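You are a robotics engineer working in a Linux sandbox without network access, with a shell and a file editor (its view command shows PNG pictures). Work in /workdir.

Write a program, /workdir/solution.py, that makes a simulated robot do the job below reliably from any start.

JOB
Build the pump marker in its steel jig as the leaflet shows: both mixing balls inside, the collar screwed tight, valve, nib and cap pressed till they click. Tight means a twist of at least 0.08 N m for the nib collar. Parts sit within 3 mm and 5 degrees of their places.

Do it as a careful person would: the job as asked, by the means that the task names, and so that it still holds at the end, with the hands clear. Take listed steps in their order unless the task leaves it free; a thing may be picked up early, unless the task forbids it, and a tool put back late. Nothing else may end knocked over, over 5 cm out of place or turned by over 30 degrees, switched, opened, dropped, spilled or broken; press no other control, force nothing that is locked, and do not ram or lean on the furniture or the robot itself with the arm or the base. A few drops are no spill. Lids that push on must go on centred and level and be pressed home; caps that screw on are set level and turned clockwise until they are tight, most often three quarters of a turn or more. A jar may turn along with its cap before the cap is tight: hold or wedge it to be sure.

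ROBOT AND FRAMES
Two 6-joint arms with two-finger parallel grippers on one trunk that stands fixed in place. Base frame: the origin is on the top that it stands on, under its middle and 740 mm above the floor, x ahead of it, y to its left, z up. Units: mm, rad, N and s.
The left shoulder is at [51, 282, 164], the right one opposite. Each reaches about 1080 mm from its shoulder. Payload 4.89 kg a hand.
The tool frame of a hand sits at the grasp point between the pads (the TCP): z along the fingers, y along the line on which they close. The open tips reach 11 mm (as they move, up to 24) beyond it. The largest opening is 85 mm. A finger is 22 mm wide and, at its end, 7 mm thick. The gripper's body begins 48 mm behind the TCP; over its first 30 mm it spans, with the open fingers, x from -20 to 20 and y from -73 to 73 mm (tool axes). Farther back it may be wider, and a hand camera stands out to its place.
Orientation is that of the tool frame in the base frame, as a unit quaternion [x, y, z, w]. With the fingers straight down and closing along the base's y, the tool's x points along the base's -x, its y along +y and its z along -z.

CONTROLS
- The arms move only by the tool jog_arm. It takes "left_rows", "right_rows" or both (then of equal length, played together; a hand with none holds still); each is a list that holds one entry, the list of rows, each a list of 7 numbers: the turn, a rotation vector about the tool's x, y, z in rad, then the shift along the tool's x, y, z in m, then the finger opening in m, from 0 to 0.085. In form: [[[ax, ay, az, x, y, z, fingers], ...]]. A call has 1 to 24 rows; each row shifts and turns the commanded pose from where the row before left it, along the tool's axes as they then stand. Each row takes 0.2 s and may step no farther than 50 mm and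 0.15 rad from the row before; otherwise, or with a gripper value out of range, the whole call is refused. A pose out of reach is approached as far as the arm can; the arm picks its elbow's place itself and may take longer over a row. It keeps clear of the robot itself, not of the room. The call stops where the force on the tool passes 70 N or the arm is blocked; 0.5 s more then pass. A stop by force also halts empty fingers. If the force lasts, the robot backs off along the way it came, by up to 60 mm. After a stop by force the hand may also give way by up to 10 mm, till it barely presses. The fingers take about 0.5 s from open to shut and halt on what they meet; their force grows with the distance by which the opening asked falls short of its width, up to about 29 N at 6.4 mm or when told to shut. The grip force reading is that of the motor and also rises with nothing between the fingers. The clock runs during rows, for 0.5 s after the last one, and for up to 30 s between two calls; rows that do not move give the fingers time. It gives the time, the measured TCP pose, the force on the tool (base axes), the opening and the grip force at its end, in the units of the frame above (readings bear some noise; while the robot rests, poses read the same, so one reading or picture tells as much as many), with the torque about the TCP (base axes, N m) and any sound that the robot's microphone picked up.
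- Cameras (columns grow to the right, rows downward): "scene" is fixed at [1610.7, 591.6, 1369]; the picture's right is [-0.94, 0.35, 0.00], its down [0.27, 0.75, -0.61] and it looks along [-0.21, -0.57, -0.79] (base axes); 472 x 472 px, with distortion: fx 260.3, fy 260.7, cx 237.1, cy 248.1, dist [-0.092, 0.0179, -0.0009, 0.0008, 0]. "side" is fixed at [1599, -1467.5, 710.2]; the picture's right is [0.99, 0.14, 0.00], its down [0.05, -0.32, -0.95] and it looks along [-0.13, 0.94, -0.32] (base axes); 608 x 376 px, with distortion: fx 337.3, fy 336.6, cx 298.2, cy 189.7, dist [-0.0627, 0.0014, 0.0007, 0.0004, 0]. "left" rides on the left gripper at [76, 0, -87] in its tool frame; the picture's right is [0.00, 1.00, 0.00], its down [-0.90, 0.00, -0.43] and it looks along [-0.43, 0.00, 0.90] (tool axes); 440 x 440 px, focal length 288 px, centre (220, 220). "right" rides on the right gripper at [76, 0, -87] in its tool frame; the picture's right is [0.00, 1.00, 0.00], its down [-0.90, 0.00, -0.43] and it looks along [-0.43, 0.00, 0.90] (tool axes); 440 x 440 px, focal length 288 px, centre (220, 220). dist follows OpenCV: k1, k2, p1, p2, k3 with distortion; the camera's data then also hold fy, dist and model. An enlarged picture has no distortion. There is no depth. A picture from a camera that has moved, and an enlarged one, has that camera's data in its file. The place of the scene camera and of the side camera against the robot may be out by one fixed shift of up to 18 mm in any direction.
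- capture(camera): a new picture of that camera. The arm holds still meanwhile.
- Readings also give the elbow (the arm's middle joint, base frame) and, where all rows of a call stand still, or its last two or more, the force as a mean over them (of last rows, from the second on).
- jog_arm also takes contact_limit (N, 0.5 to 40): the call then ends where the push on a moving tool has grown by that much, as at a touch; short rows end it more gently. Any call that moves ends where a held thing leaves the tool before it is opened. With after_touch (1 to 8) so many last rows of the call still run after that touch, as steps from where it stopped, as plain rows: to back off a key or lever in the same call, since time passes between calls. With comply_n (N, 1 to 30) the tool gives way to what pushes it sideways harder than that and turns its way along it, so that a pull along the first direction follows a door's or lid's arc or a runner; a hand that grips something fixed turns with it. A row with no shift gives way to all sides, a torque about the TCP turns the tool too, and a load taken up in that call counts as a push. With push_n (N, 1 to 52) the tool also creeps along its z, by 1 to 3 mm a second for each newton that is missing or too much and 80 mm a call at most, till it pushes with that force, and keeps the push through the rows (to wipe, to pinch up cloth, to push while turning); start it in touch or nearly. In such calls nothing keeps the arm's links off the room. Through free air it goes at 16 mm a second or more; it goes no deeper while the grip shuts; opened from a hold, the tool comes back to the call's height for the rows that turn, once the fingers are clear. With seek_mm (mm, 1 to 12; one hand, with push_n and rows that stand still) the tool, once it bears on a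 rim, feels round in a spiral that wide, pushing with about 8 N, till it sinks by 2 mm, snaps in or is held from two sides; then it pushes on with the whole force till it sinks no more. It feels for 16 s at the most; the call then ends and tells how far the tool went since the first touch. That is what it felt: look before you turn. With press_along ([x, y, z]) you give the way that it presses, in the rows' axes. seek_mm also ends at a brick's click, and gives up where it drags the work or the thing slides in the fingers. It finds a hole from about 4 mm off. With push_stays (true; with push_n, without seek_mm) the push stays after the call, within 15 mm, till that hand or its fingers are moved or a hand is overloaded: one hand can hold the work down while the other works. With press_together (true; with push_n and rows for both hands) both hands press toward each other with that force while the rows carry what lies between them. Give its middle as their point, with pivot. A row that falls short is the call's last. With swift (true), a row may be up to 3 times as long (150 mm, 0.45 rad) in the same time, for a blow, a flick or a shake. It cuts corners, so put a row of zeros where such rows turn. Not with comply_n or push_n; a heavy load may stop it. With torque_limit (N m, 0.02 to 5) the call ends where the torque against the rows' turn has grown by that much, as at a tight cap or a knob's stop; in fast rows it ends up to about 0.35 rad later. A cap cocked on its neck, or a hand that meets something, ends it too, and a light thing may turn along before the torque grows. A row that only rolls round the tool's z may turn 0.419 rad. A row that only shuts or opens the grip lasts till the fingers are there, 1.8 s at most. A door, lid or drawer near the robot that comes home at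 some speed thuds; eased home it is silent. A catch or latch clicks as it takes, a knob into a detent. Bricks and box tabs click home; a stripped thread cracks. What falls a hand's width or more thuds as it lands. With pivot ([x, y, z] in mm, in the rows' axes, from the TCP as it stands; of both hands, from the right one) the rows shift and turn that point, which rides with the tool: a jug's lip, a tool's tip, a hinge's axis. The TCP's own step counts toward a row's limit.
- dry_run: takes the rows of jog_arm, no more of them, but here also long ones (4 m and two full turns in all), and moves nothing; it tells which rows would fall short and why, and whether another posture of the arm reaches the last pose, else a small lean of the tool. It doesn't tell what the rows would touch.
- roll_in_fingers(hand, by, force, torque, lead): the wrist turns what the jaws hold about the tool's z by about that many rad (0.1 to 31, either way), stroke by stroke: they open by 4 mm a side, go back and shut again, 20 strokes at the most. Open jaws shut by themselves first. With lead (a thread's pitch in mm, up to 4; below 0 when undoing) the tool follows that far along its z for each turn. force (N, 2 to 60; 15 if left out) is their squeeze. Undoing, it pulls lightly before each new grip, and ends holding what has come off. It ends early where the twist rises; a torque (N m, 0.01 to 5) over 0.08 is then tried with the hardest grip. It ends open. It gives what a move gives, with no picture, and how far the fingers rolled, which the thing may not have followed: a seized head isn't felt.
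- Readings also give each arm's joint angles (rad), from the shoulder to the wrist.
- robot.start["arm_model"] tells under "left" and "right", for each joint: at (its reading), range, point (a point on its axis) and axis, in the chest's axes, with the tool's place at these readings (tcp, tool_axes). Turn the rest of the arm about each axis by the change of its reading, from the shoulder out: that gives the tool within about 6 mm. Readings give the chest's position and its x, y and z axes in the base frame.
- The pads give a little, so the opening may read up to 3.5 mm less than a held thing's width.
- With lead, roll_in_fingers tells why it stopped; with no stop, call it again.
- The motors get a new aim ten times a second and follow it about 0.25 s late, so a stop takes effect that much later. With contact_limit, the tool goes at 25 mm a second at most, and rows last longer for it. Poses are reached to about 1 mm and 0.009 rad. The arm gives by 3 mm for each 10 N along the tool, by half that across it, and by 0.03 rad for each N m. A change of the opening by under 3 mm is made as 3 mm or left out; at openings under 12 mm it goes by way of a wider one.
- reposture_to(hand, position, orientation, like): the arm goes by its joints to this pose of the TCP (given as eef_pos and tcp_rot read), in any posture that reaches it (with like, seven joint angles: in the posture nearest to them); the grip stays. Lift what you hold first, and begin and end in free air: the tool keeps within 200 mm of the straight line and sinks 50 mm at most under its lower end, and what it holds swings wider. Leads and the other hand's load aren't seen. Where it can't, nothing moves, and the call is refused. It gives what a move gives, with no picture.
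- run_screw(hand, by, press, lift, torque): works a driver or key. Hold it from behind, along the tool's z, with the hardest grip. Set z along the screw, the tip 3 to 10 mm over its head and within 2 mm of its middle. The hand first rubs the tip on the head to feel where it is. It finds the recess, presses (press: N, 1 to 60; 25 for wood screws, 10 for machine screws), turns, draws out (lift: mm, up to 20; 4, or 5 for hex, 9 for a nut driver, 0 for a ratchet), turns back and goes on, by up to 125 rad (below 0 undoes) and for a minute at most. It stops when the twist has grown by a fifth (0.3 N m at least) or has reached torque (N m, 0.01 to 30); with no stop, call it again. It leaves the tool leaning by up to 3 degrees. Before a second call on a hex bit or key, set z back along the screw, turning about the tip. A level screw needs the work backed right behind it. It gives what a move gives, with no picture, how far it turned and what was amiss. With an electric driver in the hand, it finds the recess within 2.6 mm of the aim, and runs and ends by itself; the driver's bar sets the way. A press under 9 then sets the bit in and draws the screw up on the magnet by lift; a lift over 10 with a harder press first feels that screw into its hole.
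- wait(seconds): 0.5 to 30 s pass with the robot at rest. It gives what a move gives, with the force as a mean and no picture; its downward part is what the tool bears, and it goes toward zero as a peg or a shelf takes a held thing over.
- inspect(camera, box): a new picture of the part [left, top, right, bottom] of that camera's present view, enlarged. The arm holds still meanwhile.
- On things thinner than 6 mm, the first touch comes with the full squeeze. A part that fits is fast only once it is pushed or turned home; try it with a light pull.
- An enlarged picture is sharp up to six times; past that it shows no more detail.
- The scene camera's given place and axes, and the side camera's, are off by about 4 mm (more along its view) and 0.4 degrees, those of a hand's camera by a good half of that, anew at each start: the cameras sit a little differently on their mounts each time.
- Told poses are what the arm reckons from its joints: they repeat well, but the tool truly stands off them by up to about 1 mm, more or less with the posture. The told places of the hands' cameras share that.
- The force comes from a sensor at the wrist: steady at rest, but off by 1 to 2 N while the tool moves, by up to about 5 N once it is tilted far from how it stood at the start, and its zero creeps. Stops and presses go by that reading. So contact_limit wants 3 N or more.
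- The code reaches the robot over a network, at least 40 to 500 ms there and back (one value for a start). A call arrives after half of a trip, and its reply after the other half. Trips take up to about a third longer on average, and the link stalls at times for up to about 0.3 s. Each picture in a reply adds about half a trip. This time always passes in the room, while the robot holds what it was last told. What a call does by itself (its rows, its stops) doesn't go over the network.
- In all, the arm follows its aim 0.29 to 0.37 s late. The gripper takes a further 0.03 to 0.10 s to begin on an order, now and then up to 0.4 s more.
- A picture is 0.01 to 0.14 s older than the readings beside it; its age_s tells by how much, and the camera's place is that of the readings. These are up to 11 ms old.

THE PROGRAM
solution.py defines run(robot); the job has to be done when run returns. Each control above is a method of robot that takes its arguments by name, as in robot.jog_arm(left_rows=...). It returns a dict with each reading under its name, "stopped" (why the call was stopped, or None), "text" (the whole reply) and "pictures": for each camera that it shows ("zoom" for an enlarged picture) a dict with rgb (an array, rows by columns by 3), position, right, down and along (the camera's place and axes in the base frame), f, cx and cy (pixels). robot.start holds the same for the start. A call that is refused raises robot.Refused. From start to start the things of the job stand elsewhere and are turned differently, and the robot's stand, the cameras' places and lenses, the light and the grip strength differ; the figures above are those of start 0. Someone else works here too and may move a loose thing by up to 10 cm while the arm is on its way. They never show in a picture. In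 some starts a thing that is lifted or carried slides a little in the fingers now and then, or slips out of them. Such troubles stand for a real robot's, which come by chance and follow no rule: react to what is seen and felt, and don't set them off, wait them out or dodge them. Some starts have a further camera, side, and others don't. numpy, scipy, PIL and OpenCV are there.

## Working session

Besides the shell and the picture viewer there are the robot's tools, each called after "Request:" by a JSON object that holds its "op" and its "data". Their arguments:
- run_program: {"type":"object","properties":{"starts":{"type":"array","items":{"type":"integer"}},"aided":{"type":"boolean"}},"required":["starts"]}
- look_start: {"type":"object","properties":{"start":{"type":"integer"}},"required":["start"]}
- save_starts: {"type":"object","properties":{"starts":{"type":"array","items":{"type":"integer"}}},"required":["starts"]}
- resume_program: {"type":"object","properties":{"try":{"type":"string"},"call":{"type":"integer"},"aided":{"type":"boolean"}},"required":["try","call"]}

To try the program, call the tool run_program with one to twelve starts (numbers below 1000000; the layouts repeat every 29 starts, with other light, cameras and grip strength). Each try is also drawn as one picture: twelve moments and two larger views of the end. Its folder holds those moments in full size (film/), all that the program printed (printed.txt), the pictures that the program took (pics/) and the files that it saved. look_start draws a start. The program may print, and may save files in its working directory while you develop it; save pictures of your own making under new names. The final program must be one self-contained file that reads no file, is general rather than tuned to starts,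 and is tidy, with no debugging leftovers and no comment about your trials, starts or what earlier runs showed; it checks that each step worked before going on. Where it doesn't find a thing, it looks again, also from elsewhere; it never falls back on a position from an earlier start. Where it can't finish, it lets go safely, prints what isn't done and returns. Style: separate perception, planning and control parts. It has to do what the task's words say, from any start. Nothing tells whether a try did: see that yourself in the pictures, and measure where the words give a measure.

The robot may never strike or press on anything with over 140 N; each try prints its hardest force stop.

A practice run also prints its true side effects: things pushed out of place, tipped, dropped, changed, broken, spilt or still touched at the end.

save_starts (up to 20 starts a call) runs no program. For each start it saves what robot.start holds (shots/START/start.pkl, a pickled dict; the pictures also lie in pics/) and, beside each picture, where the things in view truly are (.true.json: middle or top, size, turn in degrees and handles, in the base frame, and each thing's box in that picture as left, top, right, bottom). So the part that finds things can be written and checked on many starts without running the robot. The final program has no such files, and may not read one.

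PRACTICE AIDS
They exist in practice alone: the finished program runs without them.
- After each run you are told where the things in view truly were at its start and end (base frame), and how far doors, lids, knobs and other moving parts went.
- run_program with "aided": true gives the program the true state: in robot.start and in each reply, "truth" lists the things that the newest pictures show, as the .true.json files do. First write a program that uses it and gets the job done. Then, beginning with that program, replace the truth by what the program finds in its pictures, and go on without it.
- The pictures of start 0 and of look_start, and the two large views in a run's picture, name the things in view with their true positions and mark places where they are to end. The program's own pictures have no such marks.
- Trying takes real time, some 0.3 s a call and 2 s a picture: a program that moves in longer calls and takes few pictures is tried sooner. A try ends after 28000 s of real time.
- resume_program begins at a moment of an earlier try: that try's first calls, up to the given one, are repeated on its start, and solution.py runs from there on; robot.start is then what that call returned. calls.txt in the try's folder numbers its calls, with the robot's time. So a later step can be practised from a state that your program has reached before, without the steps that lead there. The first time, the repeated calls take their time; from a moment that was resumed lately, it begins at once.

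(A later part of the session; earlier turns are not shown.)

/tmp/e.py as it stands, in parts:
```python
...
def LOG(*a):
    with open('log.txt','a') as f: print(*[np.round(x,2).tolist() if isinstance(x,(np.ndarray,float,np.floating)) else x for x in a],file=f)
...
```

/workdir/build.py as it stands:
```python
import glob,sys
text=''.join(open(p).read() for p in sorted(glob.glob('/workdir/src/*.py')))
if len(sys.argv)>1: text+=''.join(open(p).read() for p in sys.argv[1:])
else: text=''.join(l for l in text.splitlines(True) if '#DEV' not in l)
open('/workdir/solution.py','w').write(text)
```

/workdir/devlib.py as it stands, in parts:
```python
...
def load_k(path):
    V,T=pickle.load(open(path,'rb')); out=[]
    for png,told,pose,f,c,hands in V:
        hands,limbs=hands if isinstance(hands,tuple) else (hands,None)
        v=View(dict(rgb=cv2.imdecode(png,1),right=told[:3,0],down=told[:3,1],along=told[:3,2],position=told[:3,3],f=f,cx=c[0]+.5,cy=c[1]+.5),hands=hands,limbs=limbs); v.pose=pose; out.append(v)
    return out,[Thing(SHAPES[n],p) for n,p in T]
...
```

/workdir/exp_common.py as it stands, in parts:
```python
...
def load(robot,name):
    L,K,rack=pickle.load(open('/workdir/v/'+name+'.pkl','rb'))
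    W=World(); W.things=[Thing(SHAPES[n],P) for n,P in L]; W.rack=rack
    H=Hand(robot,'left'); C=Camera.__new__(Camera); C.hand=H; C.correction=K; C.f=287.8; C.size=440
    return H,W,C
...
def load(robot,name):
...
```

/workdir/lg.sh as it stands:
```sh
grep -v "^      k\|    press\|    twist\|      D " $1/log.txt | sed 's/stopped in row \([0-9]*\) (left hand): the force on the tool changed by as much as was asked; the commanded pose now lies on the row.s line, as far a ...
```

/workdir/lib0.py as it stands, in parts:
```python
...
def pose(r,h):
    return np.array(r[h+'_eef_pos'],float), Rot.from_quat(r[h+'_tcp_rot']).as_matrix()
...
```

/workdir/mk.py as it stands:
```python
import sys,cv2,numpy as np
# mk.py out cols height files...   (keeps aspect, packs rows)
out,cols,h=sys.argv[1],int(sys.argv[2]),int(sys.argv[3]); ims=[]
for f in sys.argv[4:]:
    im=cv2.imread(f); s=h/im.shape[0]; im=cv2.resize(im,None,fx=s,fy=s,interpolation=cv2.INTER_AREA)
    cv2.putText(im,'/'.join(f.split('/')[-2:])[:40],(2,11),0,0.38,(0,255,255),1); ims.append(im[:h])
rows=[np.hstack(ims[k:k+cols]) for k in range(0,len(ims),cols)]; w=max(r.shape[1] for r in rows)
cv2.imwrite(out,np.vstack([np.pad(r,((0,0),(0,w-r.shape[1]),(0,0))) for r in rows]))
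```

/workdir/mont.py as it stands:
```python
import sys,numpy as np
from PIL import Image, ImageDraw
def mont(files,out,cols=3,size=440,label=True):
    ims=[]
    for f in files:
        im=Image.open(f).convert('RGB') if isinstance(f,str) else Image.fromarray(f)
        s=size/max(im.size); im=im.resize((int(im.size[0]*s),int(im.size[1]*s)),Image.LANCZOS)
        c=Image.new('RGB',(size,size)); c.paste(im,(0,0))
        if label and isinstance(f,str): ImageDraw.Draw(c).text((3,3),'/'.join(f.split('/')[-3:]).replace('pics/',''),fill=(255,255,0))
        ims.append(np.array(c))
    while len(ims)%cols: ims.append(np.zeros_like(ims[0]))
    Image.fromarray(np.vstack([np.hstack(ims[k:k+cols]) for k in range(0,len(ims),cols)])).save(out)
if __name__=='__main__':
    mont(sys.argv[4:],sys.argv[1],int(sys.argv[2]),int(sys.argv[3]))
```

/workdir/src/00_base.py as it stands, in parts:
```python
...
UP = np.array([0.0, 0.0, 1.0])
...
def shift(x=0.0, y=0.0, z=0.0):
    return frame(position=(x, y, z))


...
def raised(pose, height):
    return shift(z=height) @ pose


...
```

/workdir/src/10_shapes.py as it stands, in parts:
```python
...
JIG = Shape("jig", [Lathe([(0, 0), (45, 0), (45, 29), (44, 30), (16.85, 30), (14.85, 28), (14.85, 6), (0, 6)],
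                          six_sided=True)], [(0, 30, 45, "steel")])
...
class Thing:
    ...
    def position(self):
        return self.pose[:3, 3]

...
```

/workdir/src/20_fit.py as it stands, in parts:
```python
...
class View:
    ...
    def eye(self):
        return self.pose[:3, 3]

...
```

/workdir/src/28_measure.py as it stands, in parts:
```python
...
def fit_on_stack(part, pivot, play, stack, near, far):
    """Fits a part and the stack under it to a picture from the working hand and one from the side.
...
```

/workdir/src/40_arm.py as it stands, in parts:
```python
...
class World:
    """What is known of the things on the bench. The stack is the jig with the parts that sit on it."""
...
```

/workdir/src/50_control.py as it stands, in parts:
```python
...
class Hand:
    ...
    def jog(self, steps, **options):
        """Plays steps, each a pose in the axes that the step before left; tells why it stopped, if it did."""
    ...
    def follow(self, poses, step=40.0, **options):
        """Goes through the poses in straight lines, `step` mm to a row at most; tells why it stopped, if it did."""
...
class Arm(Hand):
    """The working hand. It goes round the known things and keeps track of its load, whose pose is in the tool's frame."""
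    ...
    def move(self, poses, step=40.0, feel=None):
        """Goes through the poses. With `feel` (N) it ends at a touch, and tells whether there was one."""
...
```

```bash
cd /workdir && awk '$2>466 && $2<545' runs/037_start9/calls.txt | cut -c1-100 | tr '\n' ';'; echo; awk '$2>352 && $2<430' runs/038_start22/calls.txt | cut -c1-100 | tr '\n' ';'; echo; for r in 038_start20 038_start26 038_start27; do echo == $r; bash lg.sh runs/$r 190 | grep -v "others\|track\|survey\|  fit" | awk '/STEP collar/{f=1} /STEP nib/{f=0} f' | head -24; done
```

```text
241 466.3 s jog_arm;242 468.4 s jog_arm;243 474.3 s jog_arm;244 475.8 s jog_arm;245 476.0 s inspect;246 481.9 s jog_arm;247 483.5 s jog_arm;248 483.7 s inspect;249 486.2 s jog_arm;250 486.4 s inspect;251 491.8 s jog_arm;252 494.2 s jog_arm;253 494.4 s inspect;254 498.2 s jog_arm;255 498.5 s inspect;256 500.7 s jog_arm;257 501.0 s inspect;258 502.9 s jog_arm;259 504.6 s jog_arm;260 504.8 s inspect;261 512.1 s jog_arm;262 514.4 s jog_arm;263 514.7 s inspect;264 515.0 s inspect;265 518.9 s jog_arm;266 519.1 s inspect;267 519.5 s inspect;268 522.2 s jog_arm;269 522.5 s inspect;270 522.8 s inspect;271 525.6 s jog_arm;272 528.2 s jog_arm;273 529.4 s jog_arm;274 530.5 s jog_arm;275 532.0 s jog_arm;276 533.6 s jog_arm;277 533.9 s inspect;278 535.9 s jog_arm;279 536.4 s inspect;280 536.7 s inspect;281 540.3 s jog_arm;282 540.6 s inspect;283 541.0 s inspect;284 543.7 s jog_arm;285 543.9 s inspect;286 544.2 s inspect;
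199 352.7 s jog_arm;200 354.6 s jog_arm;201 357.4 s jog_arm;202 357.5 s inspect;203 359.8 s jog_arm;204 359.8 s inspect;205 365.5 s jog_arm;206 366.7 s jog_arm;207 366.8 s inspect;208 375.0 s jog_arm;209 376.4 s jog_arm;210 376.5 s inspect;211 380.2 s jog_arm;212 380.3 s inspect;213 382.2 s jog_arm;214 382.3 s inspect;215 384.2 s jog_arm;216 385.9 s jog_arm;217 386.0 s inspect;218 392.2 s jog_arm;219 394.6 s jog_arm;220 394.7 s inspect;221 394.8 s inspect;222 398.4 s jog_arm;223 398.5 s inspect;224 398.7 s inspect;225 401.6 s jog_arm;226 401.7 s inspect;227 401.9 s inspect;228 404.8 s jog_arm;229 407.3 s jog_arm;230 408.2 s jog_arm;231 409.2 s jog_arm;232 410.5 s jog_arm;233 412.0 s jog_arm;234 412.2 s inspect;235 415.0 s jog_arm;236 415.1 s inspect;237 415.2 s inspect;238 418.7 s jog_arm;239 418.8 s inspect;240 418.9 s inspect;241 421.8 s jog_arm;242 424.4 s jog_arm;243 425.3 s jog_arm;244 426.3 s jog_arm;245 427.5 s jog_arm;246 429.1 s jog_arm;247 429.2 s inspect;
== 038_start20
STEP collar screwed tight 316.1 389
 close collar 3 [393.37, 197.95, 23.09] -> [392.82, 198.47, 23.3] [0.35, -0.92, -0.17] 0.59 0.41
  take collar [392.34, 199.73, 38.59] [-0.22, 0.6, -0.77] [0.27, -0.72, -0.64] 31.7 49.7
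    ! stopped in row 4 (left hand): the held thing left the tool; the commanded pose is now the measured one [] [392.6, 200.4, 99.2] [1.5, -0.9, -1.6] 0.0
TROUBLE the collar slipped out of the fingers [('jig', [383.0, -110.0, 15.0], 0), ('barrel', [383.0, -110.0, 56.0], 0), ('ball', [379.0, -108.0, 23.0], 131), ('ball', [388.0, -111.0, 16.0], 
 close collar 3 [394.98, 215.46, 23.03] -> [394.25, 215.34, 23.11] [0.29, -0.94, -0.17] 0.61 0.43
  take collar [399.62, 198.17, 39.23] [-0.12, 0.4, -0.91] [0.27, -0.87, -0.42] 22.7 40.7
  watch [0.17, 0.1, 0.33] 0.05 0.46
   line [-0.72, 0.0] 154.35 [-0.22, -0.04] [([383.0, -110.0, 177.0], 1, 'est', [382.9, -110.8, 176.9])]
   line [-0.48, -0.83] 121.11 [-0.27, -0.08] [([383.0, -111.0, 144.0], 1, 'est', [383.1, -111.7, 143.6])]
   line [0.11, -0.57] 120.81 [0.33, 0.13] [([384.0, -111.0, 144.0], 1, 'est', [384.1, -111.3, 143.3])]
    ! touch [] [403.3, -109.2, 135.6] [0.7, 1.1, 1.7] 22.9
   down True [-0.61, -0.19, 97.72] [0.7, 1.1, 1.7] [([383.0, -111.0, 120.0], 1, 'est', [383.4, -110.9, 120.2])]
  top collar [-0.01, 0.01, 97.57] [0.15, 0.02] 0.56 [([383.0, -110.0, 120.0], 0, 'est', [382.9, -110.3, 120.1])]
   rolled 6.0 False [382.8, -110.0, 142.4] [-0.4, 0.6, -0.1] [-0.08, -0.04, 0.0]
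   rolled 6.0 False [383.2, -111.1, 139.8] [-0.4, 0.3, -0.3] [-0.04, -0.07, -0.01]
    ! the twist at the wrist rose to the torque asked for [] [383.5, -110.7, 139.1] [-0.2, 0.2, -0.5] 34.4
   rolled 0.44 True [383.5, -110.7, 139.1] [-0.2, 0.2, -0.5] [-0.05, -0.01, 0.0]
  top collar [0.06, 0.01, 91.7] [-0.08, 0.17] 0.57 [([383.0, -110.0, 114.0], 0, 'est', [383.1, -110.4, 114.2])]
== 038_start26
STEP collar screwed tight 386.8 447
 close collar 3 [575.95, 131.22, 18.32] -> [575.49, 130.64, 18.39] [-0.99, 0.08, 0.11] 0.57 0.33
  take collar [580.97, 130.2, 32.81] [0.4, -0.03, -0.91] [-0.91, 0.07, -0.41] 31.7 49.7
    ! stopped in row 4 (left hand): the held thing left the tool; the commanded pose is now the measured one [] [581.0, 129.8, 92.6] [-1.2, -0.8, -1.0] 0.0
TROUBLE the collar slipped out of the fingers [('jig', [518.0, -62.0, 15.0], 0), ('barrel', [518.0, -62.0, 56.0], 0), ('ball', [513.0, -61.0, 23.0], 37), ('ball', [523.0, -62.0, 16.0], 49), 
 close collar 3 [578.71, 134.04, 18.35] -> [578.4, 133.4, 17.94] [-0.99, 0.08, 0.08] 0.57 0.32
  take collar [583.54, 132.99, 32.95] [0.42, -0.03, -0.9] [-0.9, 0.07, -0.43] 31.7 49.7
  watch [0.17, 0.14, 0.79] 0.01 0.53
    ! stopped in row 6 (left hand): the held thing left the tool; the commanded pose is now the measured one ['heard: thud'] [572.6, 95.4, 181.9] [-0.5, -0.4, -0.7] 0.0
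TROUBLE the collar slipped out of the fingers [('jig', [518.0, -62.0, 15.0], 0), ('barrel', [518.0, -62.0, 56.0], 0), ('valve', [518.0, -62.0, 104.0], 0), ('collar', [494.0, 133.0, 23.0], 10
  watch [-0.05, -0.02, -0.03] 0.02 0.53
 close collar 3 [495.24, 133.08, 23.18] -> [495.1, 132.43, 23.04] [0.99, -0.04, -0.16] 0.6 0.41
  take collar [493.71, 132.48, 38.59] [-0.63, 0.02, -0.77] [-0.77, 0.03, 0.63] 31.7 49.7
  watch [0.02, 0.03, 0.13] 0.01 0.55
   line [1.92, -0.79] 154.52 [-0.05, 0.5] [([520.0, -63.0, 177.0], 0, 'est', [520.8, -63.3, 177.0])]
   line [1.54, -0.15] 120.92 [-0.0, -0.4] [([520.0, -63.0, 144.0], 0, 'est', [520.4, -63.2, 143.4])]
   line [1.38, -1.07] 120.73 [-0.04, 0.45] [([519.0, -63.0, 144.0], 0, 'est', [520.2, -63.7, 143.2])]
   line [0.36, -0.38] 120.51 [-0.02, -0.38] [([518.0, -63.0, 143.0], 0, 'est', [519.3, -63.2, 143.0])]
    ! touch [] [510.0, -48.3, 117.1] [-1.6, -0.3, -1.8] 31.4
   down True [-0.36, -0.19, 97.87] [-1.6, -0.3, -1.8] [([519.0, -62.0, 120.0], 0, 'est', [518.7, -62.8, 120.4])]
  top collar [0.0, -0.09, 97.52] [-0.05, 0.1] 0.57 [([518.0, -62.0, 120.0], 0, 'est', [518.9, -62.4, 120.0])]
   rolled 6.0 False [518.1, -61.6, 142.2] [-0.1, -0.1, 0.3] [0.02, -0.01, 0.0]
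   rolled 6.0 False [517.2, -62.3, 139.3] [-0.3, -0.7, 0.6] [0.09, -0.03, 0.0]
    ! the twist at the wrist rose to the torque asked for [] [517.4, -62.1, 139.1] [0.5, -0.2, 0.6] 34.6
== 038_start27
STEP collar screwed tight 311.5 396
 close collar 3 [460.91, 172.18, 30.5] -> [460.35, 172.2, 26.78] [-0.0, 0.0, 1.0] 0.18 0.06
 close collar 3 [448.99, 172.05, 20.89] -> [449.61, 171.91, 20.58] [-0.89, -0.08, -0.46] 0.5 0.31
  take collar [461.75, 172.96, 43.8] [-0.05, -0.0, -1.0] [-1.0, -0.09, 0.05] 31.7 49.7
    ! stopped in row 4 (left hand): the held thing left the tool; the commanded pose is now the measured one [] [462.3, 173.3, 104.9] [-0.3, -0.4, -0.6] 0.0
TROUBLE the collar slipped out of the fingers [('jig', [495.0, -71.0, 15.0], 0), ('barrel', [495.0, -71.0, 56.0], 0), ('ball', [500.0, -70.0, 23.0], 159), ('valve', [495.0, -71.0, 104.0], 0)
 close collar 3 [443.26, 170.86, 20.84] -> [444.02, 170.74, 20.74] [-0.89, -0.01, -0.46] 0.49 0.29
  take collar [455.5, 179.91, 44.24] [0.4, -0.5, -0.77] [-0.89, -0.01, -0.46] 31.7 38.7
  watch [0.0, 0.17, 0.26] 0.04 0.51
    ! stopped in row 16 (left hand): the held thing left the tool; the commanded pose is now the measured one ['heard: thud'] [483.3, 35.1, 132.7] [0.7, -0.4, -2.6] 0.0
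TROUBLE the collar slipped out of the fingers [('jig', [495.0, -71.0, 15.0], 0), ('barrel', [495.0, -71.0, 56.0], 0), ('ball', [500.0, -70.0, 23.0], 159), ('valve', [495.0, -71.0, 104.0], 0)
  watch [0.04, 0.02, -0.06] 0.04 0.51
 close collar 3 [428.78, 46.24, 22.51] -> [428.98, 45.82, 22.84] [0.0, -0.01, 1.0] 0.57 0.35
  take collar [429.04, 45.67, 44.01] [-0.0, 0.01, -1.0] [-0.71, 0.71, 0.01] 22.7 40.7
  watch [-0.03, -0.04, 0.13] 0.05 0.52
   line [-1.29, -0.35] 154.27 [0.33, 0.15] [([494.0, -71.0, 177.0], 1, 'est', [492.8, -72.6, 176.8])]
   line [-1.0, -1.06] 120.51 [0.38, 0.39] [([494.0, -72.0, 143.0], 1, 'est', [493.2, -73.0, 143.0])]
   line [-1.03, -0.76] 120.44 [0.37, -0.1] [([494.0, -72.0, 143.0], 1, 'est', [493.2, -73.0, 142.9])]
   line [-0.77, -0.74] 120.7 [-0.15, -0.1] [([494.0, -72.0, 143.0], 0, 'est', [493.3, -73.0, 143.2])]
   line [-0.77, -0.8] 120.64 [-0.13, -0.07] [([494.0, -72.0, 143.0], 0, 'est', [493.3, -72.9, 143.1])]
   line [-0.78, -0.79] 120.63 [-0.14, -0.1] [([494.0, -72.0, 143.0], 0, 'est', [493.3, -73.0, 143.1])]
    lag 2.07 0.01 [-0.5, 0.9, 3.5]
   down False [0.49, -0.3, 97.58] [-0.5, 0.9, 3.5] [([495.0, -72.0, 120.0], 1, 'est', [494.6, -72.3, 120.1])]
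  top collar [0.1, 0.02, 97.33] [0.11, 0.15] 0.56 [([495.0, -71.0, 120.0], 0, 'est', [493.9, -71.8, 119.8])]
```

```bash
cd /workdir && cat > exp10.py <<'E'

def run(robot):
    arm=Arm(robot,World()); arm.opening=0.0
    def T(): return [(t['centre'],t['tilt']) for t in arm.reply.get('truth',[]) if 'collar' in t['name'] or 'jig' in t['name']]
    LOG('start',arm.pose[:3,3],arm.force,arm.width,T())
    down=[float(v) for v in arm.pose[:3,:3].T@-UP]
    t=arm.reply['time']
    s=arm.jog([np.eye(4)]*3,push_n=5,seek_mm=3,press_along=down)
    LOG('seek',s,arm.pose[:3,3],arm.force,arm.reply['time']-t,T())
    LOG([l for l in arm.reply['text'].splitlines() if not l.startswith('right') and 'truth' not in l][:30])
    arm.aim=arm.pose
    s=arm.jog([np.eye(4)]*3)
    LOG('still',s,arm.pose[:3,3],arm.force,T())
    s=arm.follow([raised(arm.aim,-12)],1.5,contact_limit=4)
    LOG('down',arm.pose[:3,3],arm.force,T())
E
cat devhooks.py exp10.py > /tmp/e.py && python3 build.py /tmp/e.py
```

```text
(no output)
```

Request:
{"op": "resume_program", "data": {"try": "037_start9", "call": 272, "aided": true}}

```text
start 9: the program ran to its end; ended at 549 s after 3 calls; force stops 0; side effects: mk collar is still touched; picture: runs/040_start9/film.png
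truly, at the start (base frame, mm): steel marker jig middle [423.0, -92.0, 15.0], turned -100.0 degrees; marker barrel middle [517.0, 168.0, 58.0], turned -77.0 degrees; mixing ball middle [522.0, 98.0, 14.0], turned -45.0 degrees; pump valve middle [604.0, 209.0, 11.0], turned 93.0 degrees; nib collar middle [574.0, 67.0, 19.0], turned -23.0 degrees; felt nib middle [504.0, 221.0, 16.0], turned -112.0 degrees; pump marker cap middle [332.0, 253.0, 16.0], turned -11.0 degrees; marker parts board middle [491.0, 137.0, 8.0], turned 91.0 degrees; pump marker leaflet middle [239.0, -102.0, 133.0], turned 88.0 degrees
truly, at the end (base frame, mm): steel marker jig middle [423.0, -92.0, 15.0], turned -100.0 degrees; marker barrel middle [424.0, -93.0, 56.0], turned -100.0 degrees; mixing ball middle [420.0, -89.0, 16.0], turned -159.0 degrees; pump valve middle [424.0, -94.0, 104.0], turned 35.0 degrees; nib collar middle [426.0, -90.0, 130.0], turned 109.0 degrees; felt nib middle [504.0, 221.0, 16.0], turned -114.0 degrees; pump marker cap middle [332.0, 253.0, 16.0], turned -11.0 degrees; pump marker leaflet middle [239.0, -102.0, 133.0], turned 88.0 degrees; marker parts board middle [491.0, 137.0, 8.0], turned 91.0 degrees
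```

Request:
{"op": "resume_program", "data": {"try": "038_start22", "call": 229, "aided": true}}

```text
start 22: the program ran to its end; ended at 427 s after 3 calls; force stops 0; side effects: mk collar is still touched; picture: runs/041_start22/film.png
truly, at the start (base frame, mm): steel marker jig middle [475.0, 27.0, 15.0], turned -89.0 degrees; marker barrel middle [342.0, 36.0, 14.0], turned 63.0 degrees; mixing ball middle [524.0, 211.0, 6.0], turned -119.0 degrees; mixing ball middle [371.0, 255.0, 14.0], turned -79.0 degrees; pump valve middle [369.0, 216.0, 19.0], turned -99.0 degrees; nib collar middle [447.0, 172.0, 23.0], turned -66.0 degrees; felt nib middle [403.0, 262.0, 16.0], turned -176.0 degrees; pump marker cap middle [536.0, 295.0, 16.0], turned 31.0 degrees; marker parts board middle [440.0, 185.0, 8.0], turned 90.0 degrees; pump marker leaflet middle [193.0, -32.0, 133.0], turned 86.0 degrees
truly, at the end (base frame, mm): steel marker jig middle [475.0, 27.0, 15.0], turned -89.0 degrees; marker barrel middle [474.0, 26.0, 56.0], turned -149.0 degrees; mixing ball middle [479.0, 25.0, 16.0], turned 129.0 degrees; mixing ball middle [471.0, 28.0, 24.0], turned -58.0 degrees; pump valve middle [473.0, 26.0, 104.0], turned -173.0 degrees; nib collar middle [475.0, 28.0, 130.0], turned 92.0 degrees; felt nib middle [403.0, 262.0, 16.0], turned -176.0 degrees; pump marker cap middle [536.0, 295.0, 16.0], turned 31.0 degrees; marker parts board middle [440.0, 185.0, 8.0], turned 90.0 degrees; pump marker leaflet middle [193.0, -32.0, 133.0], turned 86.0 degrees; turntable foot middle [210.0, 85.0, -194.0], turned 90.0 degrees
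```

```bash
cd /workdir && cut -c1-900 runs/040_start9/log.txt; cut -c1-900 runs/041_start22/log.txt; grep -h "^ survey\|^ calib\|top barrel\|top valve" runs/037_start9/log.txt | cut -c1-200 | head; ls runs/037_start9/*measure_collar* | head -4
```

```text
    ! stopped in row 10 (left hand): the force on the tool changed by as much as was asked; the commanded pose now lies on the row's line, as far along as the tool got [] [420.3, -78.0, 126.9] [-2.4, -3.4, 3.6] 32.0
start [420.3, -78.0, 126.9] [-2.4, -3.4, 3.6] 32.0 [([423.0, -92.0, 15.0], 0), ([424.0, -89.0, 129.0], 1)]
seek None [422.3, -79.1, 127.0] [-3.8, -0.8, 6.6] 17.6 [([423.0, -92.0, 15.0], 0), ([426.0, -90.0, 130.0], 1)]
['time: 545.8', 'left_eef_pos: [422.3, -79.1, 127.0]', 'left_tcp_rot: [0.754, -0.538, 0.307, 0.218]', 'left_contact_force: [-3.8, -0.8, 6.6]', 'left_mean force: [-2.27, -3.0, 7.41]', 'left_ft_torque: [0.39, -0.09, 0.26]', 'left_grip_width: 32.0', 'left_grasp_force: 39.7', 'left_joint angles: [0.539, 0.333, 0.0, 2.217, 3.192, 1.107, 2.601]', 'left_elbow: [176.0, 343.0, 566.1]', "left joints allow a turn about the tool's z of: [5.585, -0.349]", 'the left tool went since the first touch: [1.9, -1.2, 0.2]', 'chest position: [0.0, 0.0, 164.1]', 'chest axes: [[1.0, 0.0, 0.0001], [0.0, 1.0, 0.0], [-0.0001, 0.0, 1.0]]']
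still None [422.3, -79.2, 126.9] [-3.8, -0.9, 6.7] [([423.0, -92.0, 15.0], 0), ([426.0, -90.0, 130.0], 1)]
    ! stopped in row 3 (left hand): the force on the tool changed by as much as was asked; the commanded pose now lies on the row's line, as far along as the tool got [] [422.3, -79.3, 127.0] [-2.4, -2.1, 3.0] 32.0
down [422.3, -79.3, 127.0] [-2.4, -2.1, 3.0] [([423.0, -92.0, 15.0], 0), ([426.0, -90.0, 130.0], 1)]
    ! stopped in row 10 (left hand): the force on the tool changed by as much as was asked; the commanded pose now lies on the row's line, as far along as the tool got [] [483.7, 37.9, 125.6] [0.2, 1.0, 0.8] 30.7
start [483.7, 37.9, 125.6] [0.2, 1.0, 0.8] 30.7 [([475.0, 27.0, 15.0], 0), ([476.0, 30.0, 129.0], 1)]
seek None [482.9, 35.5, 125.6] [0.5, 1.6, 3.4] 17.3 [([475.0, 27.0, 15.0], 0), ([475.0, 28.0, 130.0], 0)]
['time: 424.6', 'left_eef_pos: [482.9, 35.5, 125.6]', 'left_tcp_rot: [-0.33, 0.798, -0.192, -0.466]', 'left_contact_force: [0.5, 1.6, 3.4]', 'left_mean force: [-0.17, 0.51, 5.21]', 'left_ft_torque: [-0.07, -0.13, 0.24]', 'left_grip_width: 30.7', 'left_grasp_force: 34.1', 'left_joint angles: [0.173, 0.513, 0.0, 1.649, 1.367, 0.78, 0.611]', 'left_elbow: [264.1, 376.9, 534.1]', "left joints allow a turn about the tool's z of: [3.665, -2.443]", 'the left tool went since the first touch: [-0.7, -2.2, 0.1]', 'chest position: [0.1, -0.1, 164.1]', 'chest axes: [[1.0, 0.0, 0.0], [0.0, 1.0, 0.0], [0.0, 0.0, 1.0]]']
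still None [482.9, 35.5, 125.6] [0.4, 1.4, 3.5] [([475.0, 27.0, 15.0], 0), ([475.0, 28.0, 130.0], 0)]
    ! stopped in row 3 (left hand): the force on the tool changed by as much as was asked; the commanded pose now lies on the row's line, as far along as the tool got [] [483.1, 35.9, 125.5] [-0.5, 0.8, 1.3] 30.7
down [483.1, 35.9, 125.5] [-0.5, 0.8, 1.3] [([475.0, 27.0, 15.0], 0), ([475.0, 28.0, 130.0], 0)]
 survey 9 [('board', [492.0, 138.0, 0.0], 0.9), ('leaflet', [332.0, -105.0, 0.0], 0.92), ('jig', [425.0, -91.0, 15.0], 0.0), ('barrel', [519.0, 170.0, 58.0], 0.34), ('cap', [334.0, 254.0, 15.0], 0.65)
 calib 6 [-1.22, -0.87, -2.82] [-0.63, 1.43, 0.3] [423.22, -91.21, 15.0] 0.58
 survey 9 [('board', [491.0, 138.0, 0.0], 0.91), ('leaflet', [331.0, -114.0, 0.0], 0.92), ('jig', [423.0, -91.0, 15.0], 0.0), ('barrel', [517.0, 169.0, 58.0], 0.38), ('cap', [332.0, 254.0, 16.0], 0.66
  top barrel [-0.12, 0.41, 6.19] [-0.18, -0.18] 0.54 [([423.0, -92.0, 56.0], 0, 'est', [422.9, -91.4, 55.7])]
 survey 9 [('board', [491.0, 138.0, 0.0], 0.92), ('leaflet', [335.0, -104.0, 0.0], 0.91), ('jig', [423.0, -91.0, 15.0], 0.0), ('barrel', [423.0, -91.0, 56.0], 0.54), ('cap', [332.0, 253.0, 16.0], 0.62
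 survey 15 [('board', [491.0, 138.0, 0.0], 0.92), ('leaflet', [335.0, -104.0, 0.0], 0.91), ('jig', [423.0, -91.0, 15.0], 0.0), ('barrel', [423.0, -91.0, 56.0], 0.54), ('cap', [332.0, 253.0, 16.0], 0.6
  top valve [-0.14, 0.18, 102.13] [0.29, 0.26] 0.62 [([423.0, -91.0, 113.0], 1, 'est', [423.0, -90.6, 113.3])]
runs/037_start9/k044_measure_collar.jpg
runs/037_start9/k045_measure_collar.jpg
runs/037_start9/k046_measure_collar.jpg
runs/037_start9/k047_measure_collar.jpg
```

```bash
cd /workdir && python3 mk.py v/a.png 2 440 runs/037_start9/k04[45]_measure_collar.jpg $(ls runs/038_start22/*measure_collar* | head -2)
```

```text
(no output)
```

View /workdir/v/a.png

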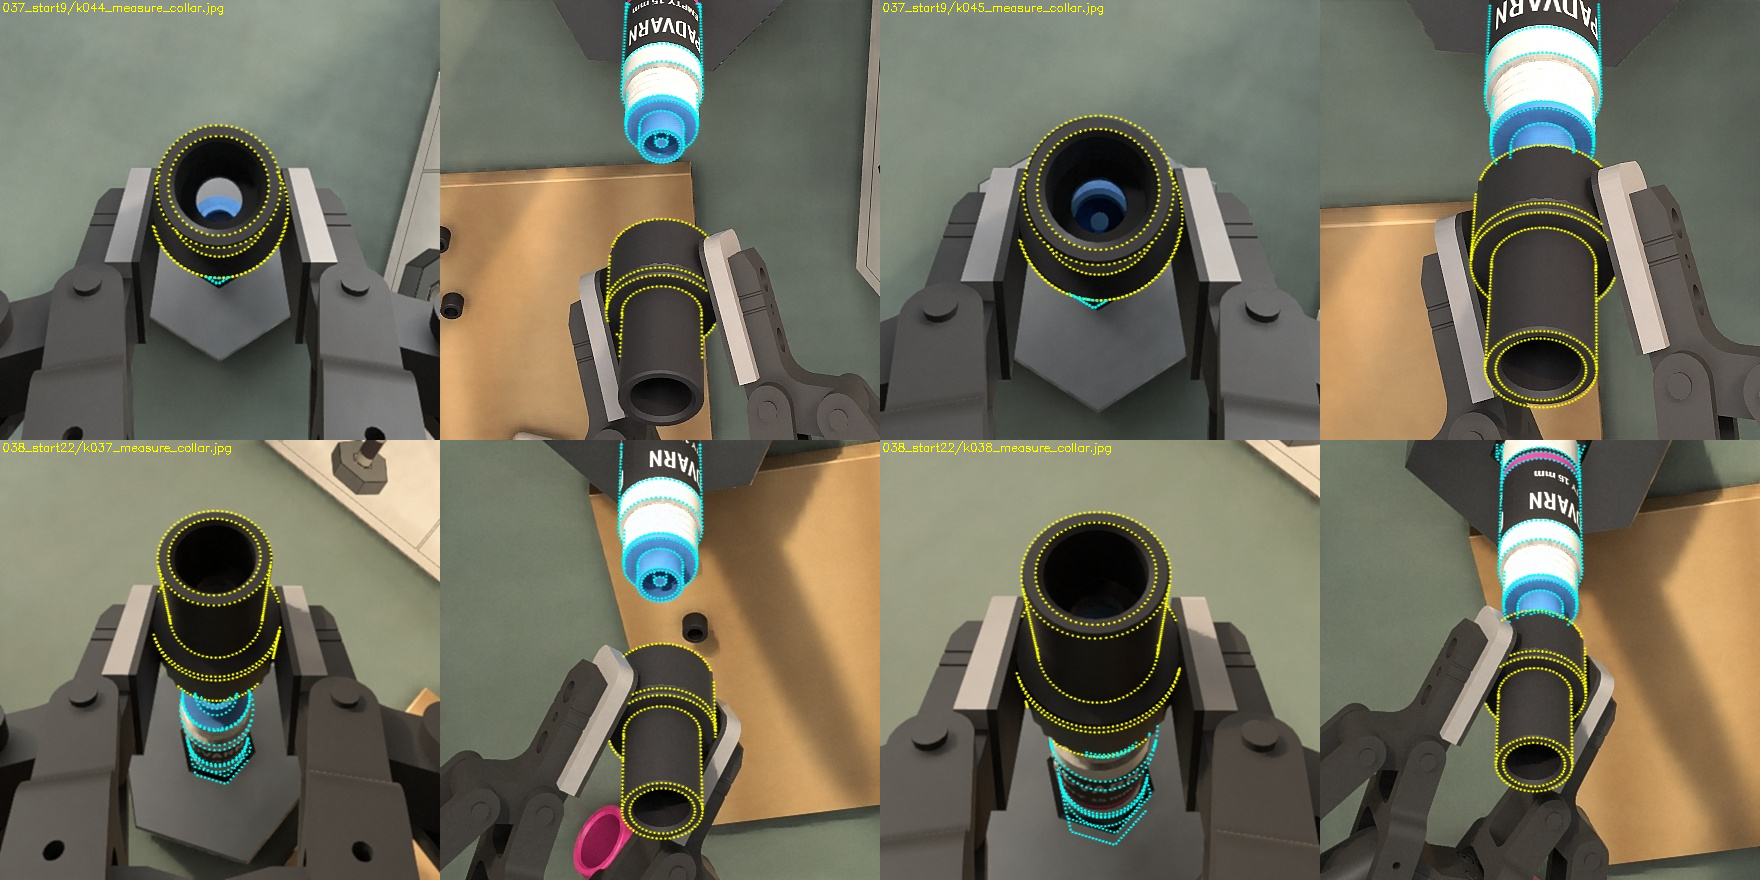

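```bash
cd /workdir && cat dev.py; grep -n "def load_k" -A14 devlib.py; cat par.sh; cat > t11.py <<'E'
exec(open('dev.py').read())
import re,ast,glob,sys
LOG=lambda *a:None
rng=np.random.default_rng(1); half=int(sys.argv[1]); R=[]
for d in sorted(glob.glob('runs/03[678]_start*'))[half::2]:
    L=open(d+'/log.txt').read().splitlines()
    c=np.array(ast.literal_eval(re.findall(r'\[[^\]]*\]',[l for l in L if l.startswith(' calib')][-1])[2]))
    for f in sorted(glob.glob(d+'/k*_measure_*.jpg'))[::2]:
        views,things=load_k(f.split('_measure')[0]+'.pkl')
        part,stack=things[0],things[1:]
        if stack[0].shape is JIG: continue
        err=rng.normal(0,0.7,2); move=shift(*(c[:2]+err-stack[0].position[:2]))
        stack=[Thing(t.shape,move@t.pose) for t in stack]; views[1].pose=move@views[1].pose
        jig=Thing(JIG,stack[0].pose@shift(z=-40.5))
        row=[]
        for st in (stack,[jig]+stack):
            m=fit_on_stack(part,part.pose,[1.5,1.5,2,.03,.03,.03],st,*views)
            row+=list(m.offset[:2]+err)+[m.stack_evidence]
        R.append((f,row))
pickle.dump(R,open(f'v/r{half}.pkl','wb'))
E
(python3 t11.py 0 & python3 t11.py 1; wait) 2>&1 | tail -5; python3 - <<'E'
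import pickle,numpy as np
R=pickle.load(open('/workdir/v/r0.pkl','rb'))+pickle.load(open('/workdir/v/r1.pkl','rb'))
A=np.array([r for _,r in R]); a=np.hypot(A[:,0],A[:,1]); b=np.hypot(A[:,3],A[:,4])
print(len(A),np.percentile(a,[50,75,90,97,100]).round(2),np.percentile(b,[50,75,90,97,100]).round(2))
for k in np.argsort(-np.maximum(a,b))[:22]: print(R[k][0],A[k].round(1))
E
```

```text
import glob,pickle,json,sys,time,os
for _f in sorted(glob.glob('/workdir/src/*.py')): exec(compile(open(_f).read(),_f,'exec'))
from mont import mont
np.set_printoptions(suppress=True,precision=3,linewidth=200)
exec(open('/workdir/devlib.py').read())
19:def load_k(path):
20-    V,T=pickle.load(open(path,'rb')); out=[]
21-    for png,told,pose,f,c,hands in V:
22-        hands,limbs=hands if isinstance(hands,tuple) else (hands,None)
23-        v=View(dict(rgb=cv2.imdecode(png,1),right=told[:3,0],down=told[:3,1],along=told[:3,2],position=told[:3,3],f=f,cx=c[0]+.5,cy=c[1]+.5),hands=hands,limbs=limbs); v.pose=pose; out.append(v)
24-    return out,[Thing(SHAPES[n],p) for n,p in T]
25-def LOG(*a): print(*[np.round(x,2).tolist() if isinstance(x,(np.ndarray,float,np.floating)) else x for x in a])
export OMP_NUM_THREADS=1; python3 $1 $(seq 116 130) > v/o1.txt 2>&1 &  python3 $1 $(seq 131 144) > v/o2.txt 2>&1; wait; cat v/o1.txt v/o2.txt
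348 [0.38 0.54 0.79 1.13 2.06] [0.31 0.47 0.68 0.99 1.62]
runs/037_start10/k053_measure_cap.jpg [2.000e+00 6.000e-01 1.311e+02 4.000e-01 1.000e-01 1.361e+02]
runs/038_start22/k041_measure_collar.jpg [  0.5   2.  211.5   0.6   0.9 377.2]
runs/038_start22/k061_measure_nib.jpg [ -1.1  -1.2 136.3  -1.1  -1.2 220.1]
runs/038_start22/k045_measure_collar.jpg [  0.5  -1.  322.1   0.6  -1.3 490.8]
runs/038_start22/k043_measure_collar.jpg [  0.6  -1.  326.5   0.6  -1.3 489.2]
runs/038_start22/k067_measure_cap.jpg [ -1.   -1.  175.   -0.9  -1.  179.4]
runs/037_start14/k060_measure_cap.jpg [ 1.300e+00 -1.000e-01  1.278e+02  1.300e+00 -1.000e-01  1.278e+02]
runs/038_start20/k055_measure_cap.jpg [-5.000e-01  1.200e+00  1.956e+02 -1.000e-01  8.000e-01  1.931e+02]
runs/037_start10/k055_measure_cap.jpg [ -0.4  -1.2 115.4   0.5   0.3 137.9]
runs/036_start1/k063_measure_cap.jpg [  0.5  -1.1 152.6   0.3  -0.7 187.6]
runs/038_start22/k037_measure_collar.jpg [-1.000e-01 -1.100e+00  2.748e+02 -1.000e-01 -1.200e+00  3.759e+02]
runs/036_start4/k053_measure_nib.jpg [  1.1  -0.3 122.6   1.1  -0.3 113.3]
runs/038_start22/k039_measure_collar.jpg [  0.   -0.9 299.4  -0.   -1.1 453.3]
runs/037_start14/k062_measure_cap.jpg [  1.1  -0.  120.    1.1  -0.  120. ]
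runs/036_start3/k042_measure_nib.jpg [ -0.3  -0.9 118.2  -0.3  -1.  115.6]
runs/036_start3/k034_measure_collar.jpg [ -0.4  -0.9 290.1  -0.4  -0.9 327.4]
runs/037_start7/k058_measure_nib.jpg [ -0.6   0.7 135.9  -0.5   0.7 181.7]
runs/038_start26/k054_measure_collar.jpg [ 1.000e-01 -9.000e-01  2.199e+02  1.000e-01 -9.000e-01  2.794e+02]
runs/038_start20/k049_measure_nib.jpg [ -0.2  -0.9 115.3  -0.2  -0.9 115.3]
runs/036_start5/k058_measure_nib.jpg [ -0.8   0.4 242.8  -0.7   0.3 289.9]
runs/036_start3/k050_measure_cap.jpg [  0.4  -0.8 222.2   0.5  -0.7 240.9]
runs/038_start18/k019_measure_ball.jpg [ 2.000e-01 -9.000e-01  2.684e+02 -0.000e+00 -5.000e-01  4.553e+02]
```

```bash
cd /workdir && for r in 037_start7 037_start15; do echo == $r; grep -v "    press\|    twist" runs/$r/log.txt | sed 's/stopped in row \([0-9]*\) (left hand): the force on the tool changed by as much as was asked; the commanded pose now lies on the row.s line, as far along as the tool got/touch/' | grep -v "track\|survey" | awk '/STEP nib/{f=1} /STEP cap/{f=0} f' | cut -c1-200 | tr -s ' ' | head -48; done
```

```text
== 037_start7
STEP nib pressed in 512.1 672
 close nib 3 [575.92, 278.54, 12.53] -> [576.73, 278.73, 12.41] [-0.88, 0.35, 0.32] 0.63 0.19
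 k052
 take nib [565.78, 283.01, 34.76] [-0.06, 0.02, -1.0] [-0.93, 0.36, 0.06] 16 34
 k053
 k054
 k055
 watch [-0.25, -0.14, -0.32] 0.07 0.55
 fit nib [-1.05, 0.16, -0.58] [0.14, 3.41, 0.52] off [-0.01, 0.59, -0.69] [-0.08, -0.07, -0.04] [0.36, 0.38, 0.0, 0.47, 0.0, 0.0, 0.45, 0.56] 13 176
 others [(34, [-14.0, 0.0, 5.0], 1), (34, [-14.0, -0.0, 5.0], 3), (33, [-14.0, 0.0, 5.0], 3), (33, [-14.0, 0.0, 5.0], 3)]
 fit nib [0.77, 0.03, -1.09] [0.06, 1.67, -0.25] off [0.14, 0.39, 0.13] [-0.06, -0.07, -0.05] [0.41, 0.16, 0.0, 0.48, 0.0, 0.0, 0.6, 0.56] 5 170
 k056
 line [-2.11, -1.62] 174.89 [3.07, 1.54] [([545.0, -69.0, 192.0], 1, 'est', [545.8, -69.2, 190.9])]
 fit nib [0.43, 0.02, 0.55] [-0.03, -0.38, -0.08] off [-0.1, -0.21, -0.11] [0.11, 0.27, 0.28] [0.44, 0.4, 0.0, 0.66, 0.0, 0.0, 0.41, 0.44] 16 138
 others [(39, [-15.0, 0.0, 6.0], 0), (36, [-15.0, -0.0, 5.0], 0), (36, [-15.0, 0.0, 5.0], 1), (36, [-14.0, 0.0, 5.0], 1)]
 fit nib [2.32, -0.32, 1.93] [0.09, -5.31, 0.22] off [-0.4, 0.88, 0.53] [0.13, 0.28, 0.31] [0.43, 0.46, 0.0, 0.68, 0.0, 0.0, 0.24, 0.44] 23 118
 k057
 line [-1.23, -2.26] 138.41 [-2.2, -1.04] [([546.0, -69.0, 158.0], 4, 'est', [544.8, -69.7, 154.4])]
 fit nib [1.62, 0.1, -1.61] [-0.13, 1.79, -0.38] off [-0.33, -0.78, -0.49] [0.06, 0.2, 0.24] [0.4, 0.37, 0.0, 0.65, 0.0, 0.0, 0.44, 0.43] 14 141
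 others [(34, [-15.0, 0.0, 6.0], 2), (34, [-15.0, 0.0, 6.0], 2), (33, [-23.0, -0.0, 12.0], 11), (33, [-15.0, -0.0, 6.0], 2)]
 fit nib [-0.24, -0.04, -0.32] [0.03, 0.75, 0.05] off [-0.08, -0.75, -0.1] [0.09, 0.22, 0.27] [0.35, 0.2, 0.0, 0.66, 0.0, 0.0, 0.45, 0.46] 0 146
 k058
 line [0.14, 1.53] 144.92 [1.55, 0.68] [([547.0, -66.0, 162.0], 2, 'est', [546.9, -66.2, 160.9])]
 fit nib [0.53, 0.05, 0.71] [-0.01, 0.01, -0.03] off [0.55, -0.28, -0.26] [0.08, 0.25, 0.25] [0.45, 0.39, 0.0, 0.67, 0.0, 0.0, 0.43, 0.44] 16 143
 others [(35, [-19.0, 0.0, 9.0], 1), (35, [-18.0, 0.0, 9.0], 1), (34, [-19.0, 0.0, 9.0], 1), (32, [-19.0, 0.0, 9.0], 3)]
 fit nib [1.21, -0.11, 0.95] [0.16, -2.62, 0.46] off [-0.32, 0.9, -0.0] [0.12, 0.31, 0.2] [0.53, 0.46, 0.0, 0.68, 0.0, 0.0, 0.23, 0.46] 29 127
 fit nib [0.14, 0.05, 0.18] [-0.02, -1.12, -0.05] off [0.57, -0.28, -0.25] [0.08, 0.24, 0.25] [0.45, 0.37, 0.0, 0.67, 0.0, 0.0, 0.44, 0.44] 15 144
 k059
 line [-1.93, -2.07] 138.13 [-3.06, -1.74] [([545.0, -68.0, 159.0], 3, 'est', [543.2, -69.6, 154.1])]
 fit nib [0.63, -0.34, -0.63] [0.18, 1.48, 0.37] off [0.67, -0.78, -0.01] [0.06, 0.24, 0.26] [0.44, 0.33, 0.0, 0.66, 0.0, 0.0, 0.4, 0.44] 14 138
 others [(33, [-17.0, -0.0, 9.0], 1), (31, [-17.0, -0.0, 9.0], 1), (29, [-24.0, -0.0, 11.0], 1), (29, [-15.0, 0.0, 6.0], 4)]
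 fit nib [3.32, -0.05, 1.8] [0.05, -0.76, 0.12] off [-1.21, 0.69, 0.28] [0.1, 0.26, 0.21] [0.38, 0.46, 0.0, 0.68, 0.0, 0.0, 0.24, 0.46] 26 127
 k060
 line [-1.63, -2.38] 137.97 [-0.01, 0.02] [([547.0, -66.0, 162.0], 1, 'est', [543.2, -68.7, 154.0])]
 fit nib [1.5, 0.23, 0.14] [-0.2, -1.21, -0.43] off [-0.12, 0.13, -0.12] [0.2, 0.28, 0.19] [0.4, 0.22, 0.0, 0.64, 0.0, 0.0, 0.18, 0.46] 3 117
 others [(30, [-24.0, 0.0, 16.0], 1), (26, [-25.0, 0.0, 16.0], 1), (24, [-20.0, 0.0, 12.0], 2), (23, [-17.0, 0.0, 9.0], 2)]
 fit nib [1.76, 0.14, 1.94] [-0.13, -4.16, -0.19] off [-0.22, 0.43, 0.42] [0.15, 0.28, 0.27] [0.38, 0.25, 0.0, 0.68, 0.0, 0.0, 0.22, 0.44] 7 119
 fit nib [-0.02, 0.24, -0.39] [-0.21, 0.36, -0.43] off [-0.17, 0.09, -0.19] [0.2, 0.28, 0.19] [0.41, 0.23, 0.0, 0.64, 0.0, 0.0, 0.19, 0.46] 4 117
 k061
TROUBLE the nib is not to be seen in the fingers [('jig', [547.0, -68.0, 15.0], 0), ('barrel', [547.0, -68.0, 56.0], 0), ('ball', [544.0, -64.0, 22.0], 100), ('ball', [550.0, -72.0, 16.0], 52), ('valv
 lay [551.62, 348.76, 29.97] [0.24, 0.0, -0.97]
 close nib 3 [578.01, 348.7, 6.93] -> [570.12, 357.68, 7.83] [1.0, 0.03, 0.01] 0.51 0.19
 k062
 take nib [594.67, 358.47, 23.5] [-0.86, -0.03, -0.51] [-0.51, -0.02, 0.86] 16 34
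 k063
 k064
 k065
 watch [0.0, -0.05, -0.22] 0.0 0.58
== 037_start15
STEP nib pressed in 457.5 603
 close nib 2 [476.58, 295.15, 9.49] -> [476.53, 295.25, 8.61] [0.79, -0.61, 0.01] 0.88 0.36
 k047
 take nib [496.05, 280.17, 24.19] [-0.68, 0.53, -0.5] [-0.4, 0.31, 0.86] 16 34
 k048
 k049
 k050
 watch [-0.23, -0.18, -0.12] 0.0 0.45
 fit nib [0.36, 0.02, -0.57] [0.14, -2.03, -0.09] off [0.32, -0.15, -0.24] [-0.09, 0.05, 0.07] [0.22, 0.0, 0.49, 0.43, 0.0, 0.0, 0.45, 0.46] -2 208
 others [(12, [-4.0, -0.0, 16.0], 3), (12, [-2.0, -0.0, 13.0], 7), (12, [-5.0, 0.0, 16.0], 7), (11, [-16.0, -0.0, -14.0], 16)]
 fit nib [0.95, -0.02, -0.64] [0.13, -1.66, -0.06] off [0.32, -0.15, -0.24] [-0.09, 0.05, 0.07] [0.22, 0.0, 0.49, 0.43, 0.0, 0.0, 0.45, 0.46] -2 208
 fit nib [1.0, 0.01, -1.52] [0.08, 0.33, -0.04] off [0.32, -0.15, -0.24] [-0.09, 0.05, 0.07] [0.26, 0.0, 0.49, 0.43, 0.0, 0.0, 0.45, 0.46] 0 208
 k051
TROUBLE the nib is not to be seen in the fingers [('jig', [477.0, -107.0, 15.0], 0), ('barrel', [477.0, -107.0, 56.0], 0), ('ball', [481.0, -104.0, 16.0], 66), ('ball', [473.0, -110.0, 22.0], 125), ('
 lay [391.08, 302.59, 40.78] [0.43, 0.25, -0.87]
 close nib 2 [405.49, 310.58, 15.44] -> [404.65, 310.7, 16.09] [0.0, 0.0, 1.0] 0.92 0.38
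 k052
 take nib [404.65, 310.72, 41.31] [-0.0, -0.0, -1.0] [-1.0, -0.01, 0.0] 16 34
 k053
 k054
 k055
 watch [0.04, -0.01, -0.39] 0.12 0.45
 fit nib [-0.77, -0.03, 1.49] [-0.15, -2.58, -0.0] off [-0.2, 0.08, -0.19] [-0.05, 0.03, 0.06] [0.31, 0.0, 0.55, 0.45, 0.0, 0.0, 0.49, 0.46] 2 307
 others [(15, [8.0, -0.0, 20.0], 25), (14, [9.0, -0.0, 18.0], 25), (14, [10.0, -0.0, 17.0], 19), (11, [9.0, -0.0, 20.0], 18)]
 fit nib [-0.12, 0.13, 1.58] [-0.35, -1.28, 0.15] off [-0.2, 0.07, -0.02] [-0.05, 0.03, 0.06] [0.27, 0.0, 0.55, 0.45, 0.0, 0.0, 0.46, 0.46] 2 282
 fit nib [0.35, 0.03, 0.87] [-0.15, -1.53, 0.06] off [-0.2, 0.07, -0.01] [-0.05, 0.03, 0.06] [0.23, 0.0, 0.54, 0.45, 0.0, 0.0, 0.45, 0.46] -1 277
 k056
 line [-0.36, -1.31] 174.74 [1.17, 2.4] [([477.0, -107.0, 192.0], 0, 'est', [476.3, -107.5, 190.7])]
 fit nib [-0.18, 0.36, -1.06] [-0.56, 1.14, -0.02] off [0.06, -0.14, 0.12] [-0.16, -0.1, -0.2] [0.47, 0.43, 0.46, 0.42, 0.0, 0.0, 0.49, 0.51] 18 261
 others [(38, [-1.0, 0.0, 12.0], 17), (36, [-1.0, 0.0, 12.0], 18), (36, [-0.0, -0.0, 12.0], 13), (36, [-0.0, 0.0, 12.0], 13)]
 fit nib [0.67, 0.19, 0.16] [0.17, -3.01, -0.09] off [0.08, -0.1, 0.27] [-0.15, -0.1, -0.18] [0.59, 0.31, 0.46, 0.42, 0.0, 0.0, 0.49, 0.51] 18 259
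 fit nib [-0.76, 0.36, 0.54] [-0.58, 2.4, -0.02] off [0.07, -0.11, 0.23] [-0.16, -0.09, -0.18] [0.46, 0.43, 0.46, 0.42, 0.0, 0.0, 0.49, 0.5] 18 257
 k057
 line [0.22, 0.9] 143.21 [-0.45, -0.89] [([477.0, -107.0, 160.0], 2, 'est', [476.5, -106.3, 159.2])]
 fit nib [-0.83, 0.42, 0.08] [-0.37, 1.34, 0.0] off [0.13, 0.19, 0.15] [-0.14, -0.1, -0.2] [0.48, 0.41, 0.45, 0.38, 0.0, 0.0, 0.49, 0.51] 18 253
 others [(41, [-0.0, -0.0, 12.0], 17), (39, [-0.0, 0.0, 13.0], 18), (36, [0.0, -0.0, 12.0], 13), (35, [0.0, 0.0, 12.0], 9)]
 fit nib [0.41, 0.08, 0.23] [0.12, -2.2, -0.05] off [0.13, 0.21, 0.22] [-0.14, -0.11, -0.19] [0.6, 0.3, 0.45, 0.38, 0.0, 0.0, 0.49, 0.51] 20 252
 fit nib [-1.75, -0.05, -0.93] [-0.37, 4.88, 0.01] off [0.2, 0.18, 0.14] [0.05, 0.38, 0.18] [0.42, 0.31, 0.46, 0.6, 0.0, 0.0, 0.49, 0.51] 10 259
 k058
 line [0.13, 0.57] 142.41 [-0.69, -1.45] [([477.0, -107.0, 159.0], 2, 'est', [476.5, -106.6, 158.4])]
 fit nib [-0.63, 0.5, 0.23] [-0.56, 0.75, -0.01] off [-0.09, -0.13, 0.08] [-0.15, -0.09, -0.2] [0.51, 0.4, 0.42, 0.39, 0.0, 0.0, 0.48, 0.52] 19 247
 others [(45, [-0.0, -0.0, 12.0], 17), (45, [-0.0, -0.0, 13.0], 18), (40, [0.0, -0.0, 12.0], 14), (39, [0.0, -0.0, 12.0], 14)]
 fit nib [0.14, 0.2, 0.64] [-0.09, -1.39, -0.02] off [-0.05, -0.08, 0.25] [-0.13, -0.07, -0.2] [0.56, 0.28, 0.43, 0.41, 0.0, 0.0, 0.49, 0.5] 19 245
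 fit nib [-1.16, 0.17, -0.2] [-0.51, 3.12, -0.03] off [-0.06, -0.13, 0.08] [-0.11, -0.05, -0.17] [0.44, 0.49, 0.43, 0.36, 0.0, 0.0, 0.49, 0.49] 22 238
 k059
 line [-0.27, 0.09] 142.25 [-0.36, -0.92] [([477.0, -107.0, 159.0], 0, 'est', [476.1, -107.1, 158.3])]
 ! touch [] [477.0, -106.3, 163.8] [0.0, 0.4, 1.3] 13.6
 down True [0.32, 0.0, 121.79] [0.0, 0.4, 1.3] [([477.0, -107.0, 138.0], 1, 'est', [476.8, -106.9, 137.8])]
```

```bash
cd /workdir && python3 mk.py v/a.png 2 440 runs/037_start7/k05[67]_measure_nib.jpg runs/037_start15/k05[16]_measure_nib.jpg
```

```text
(no output)
```

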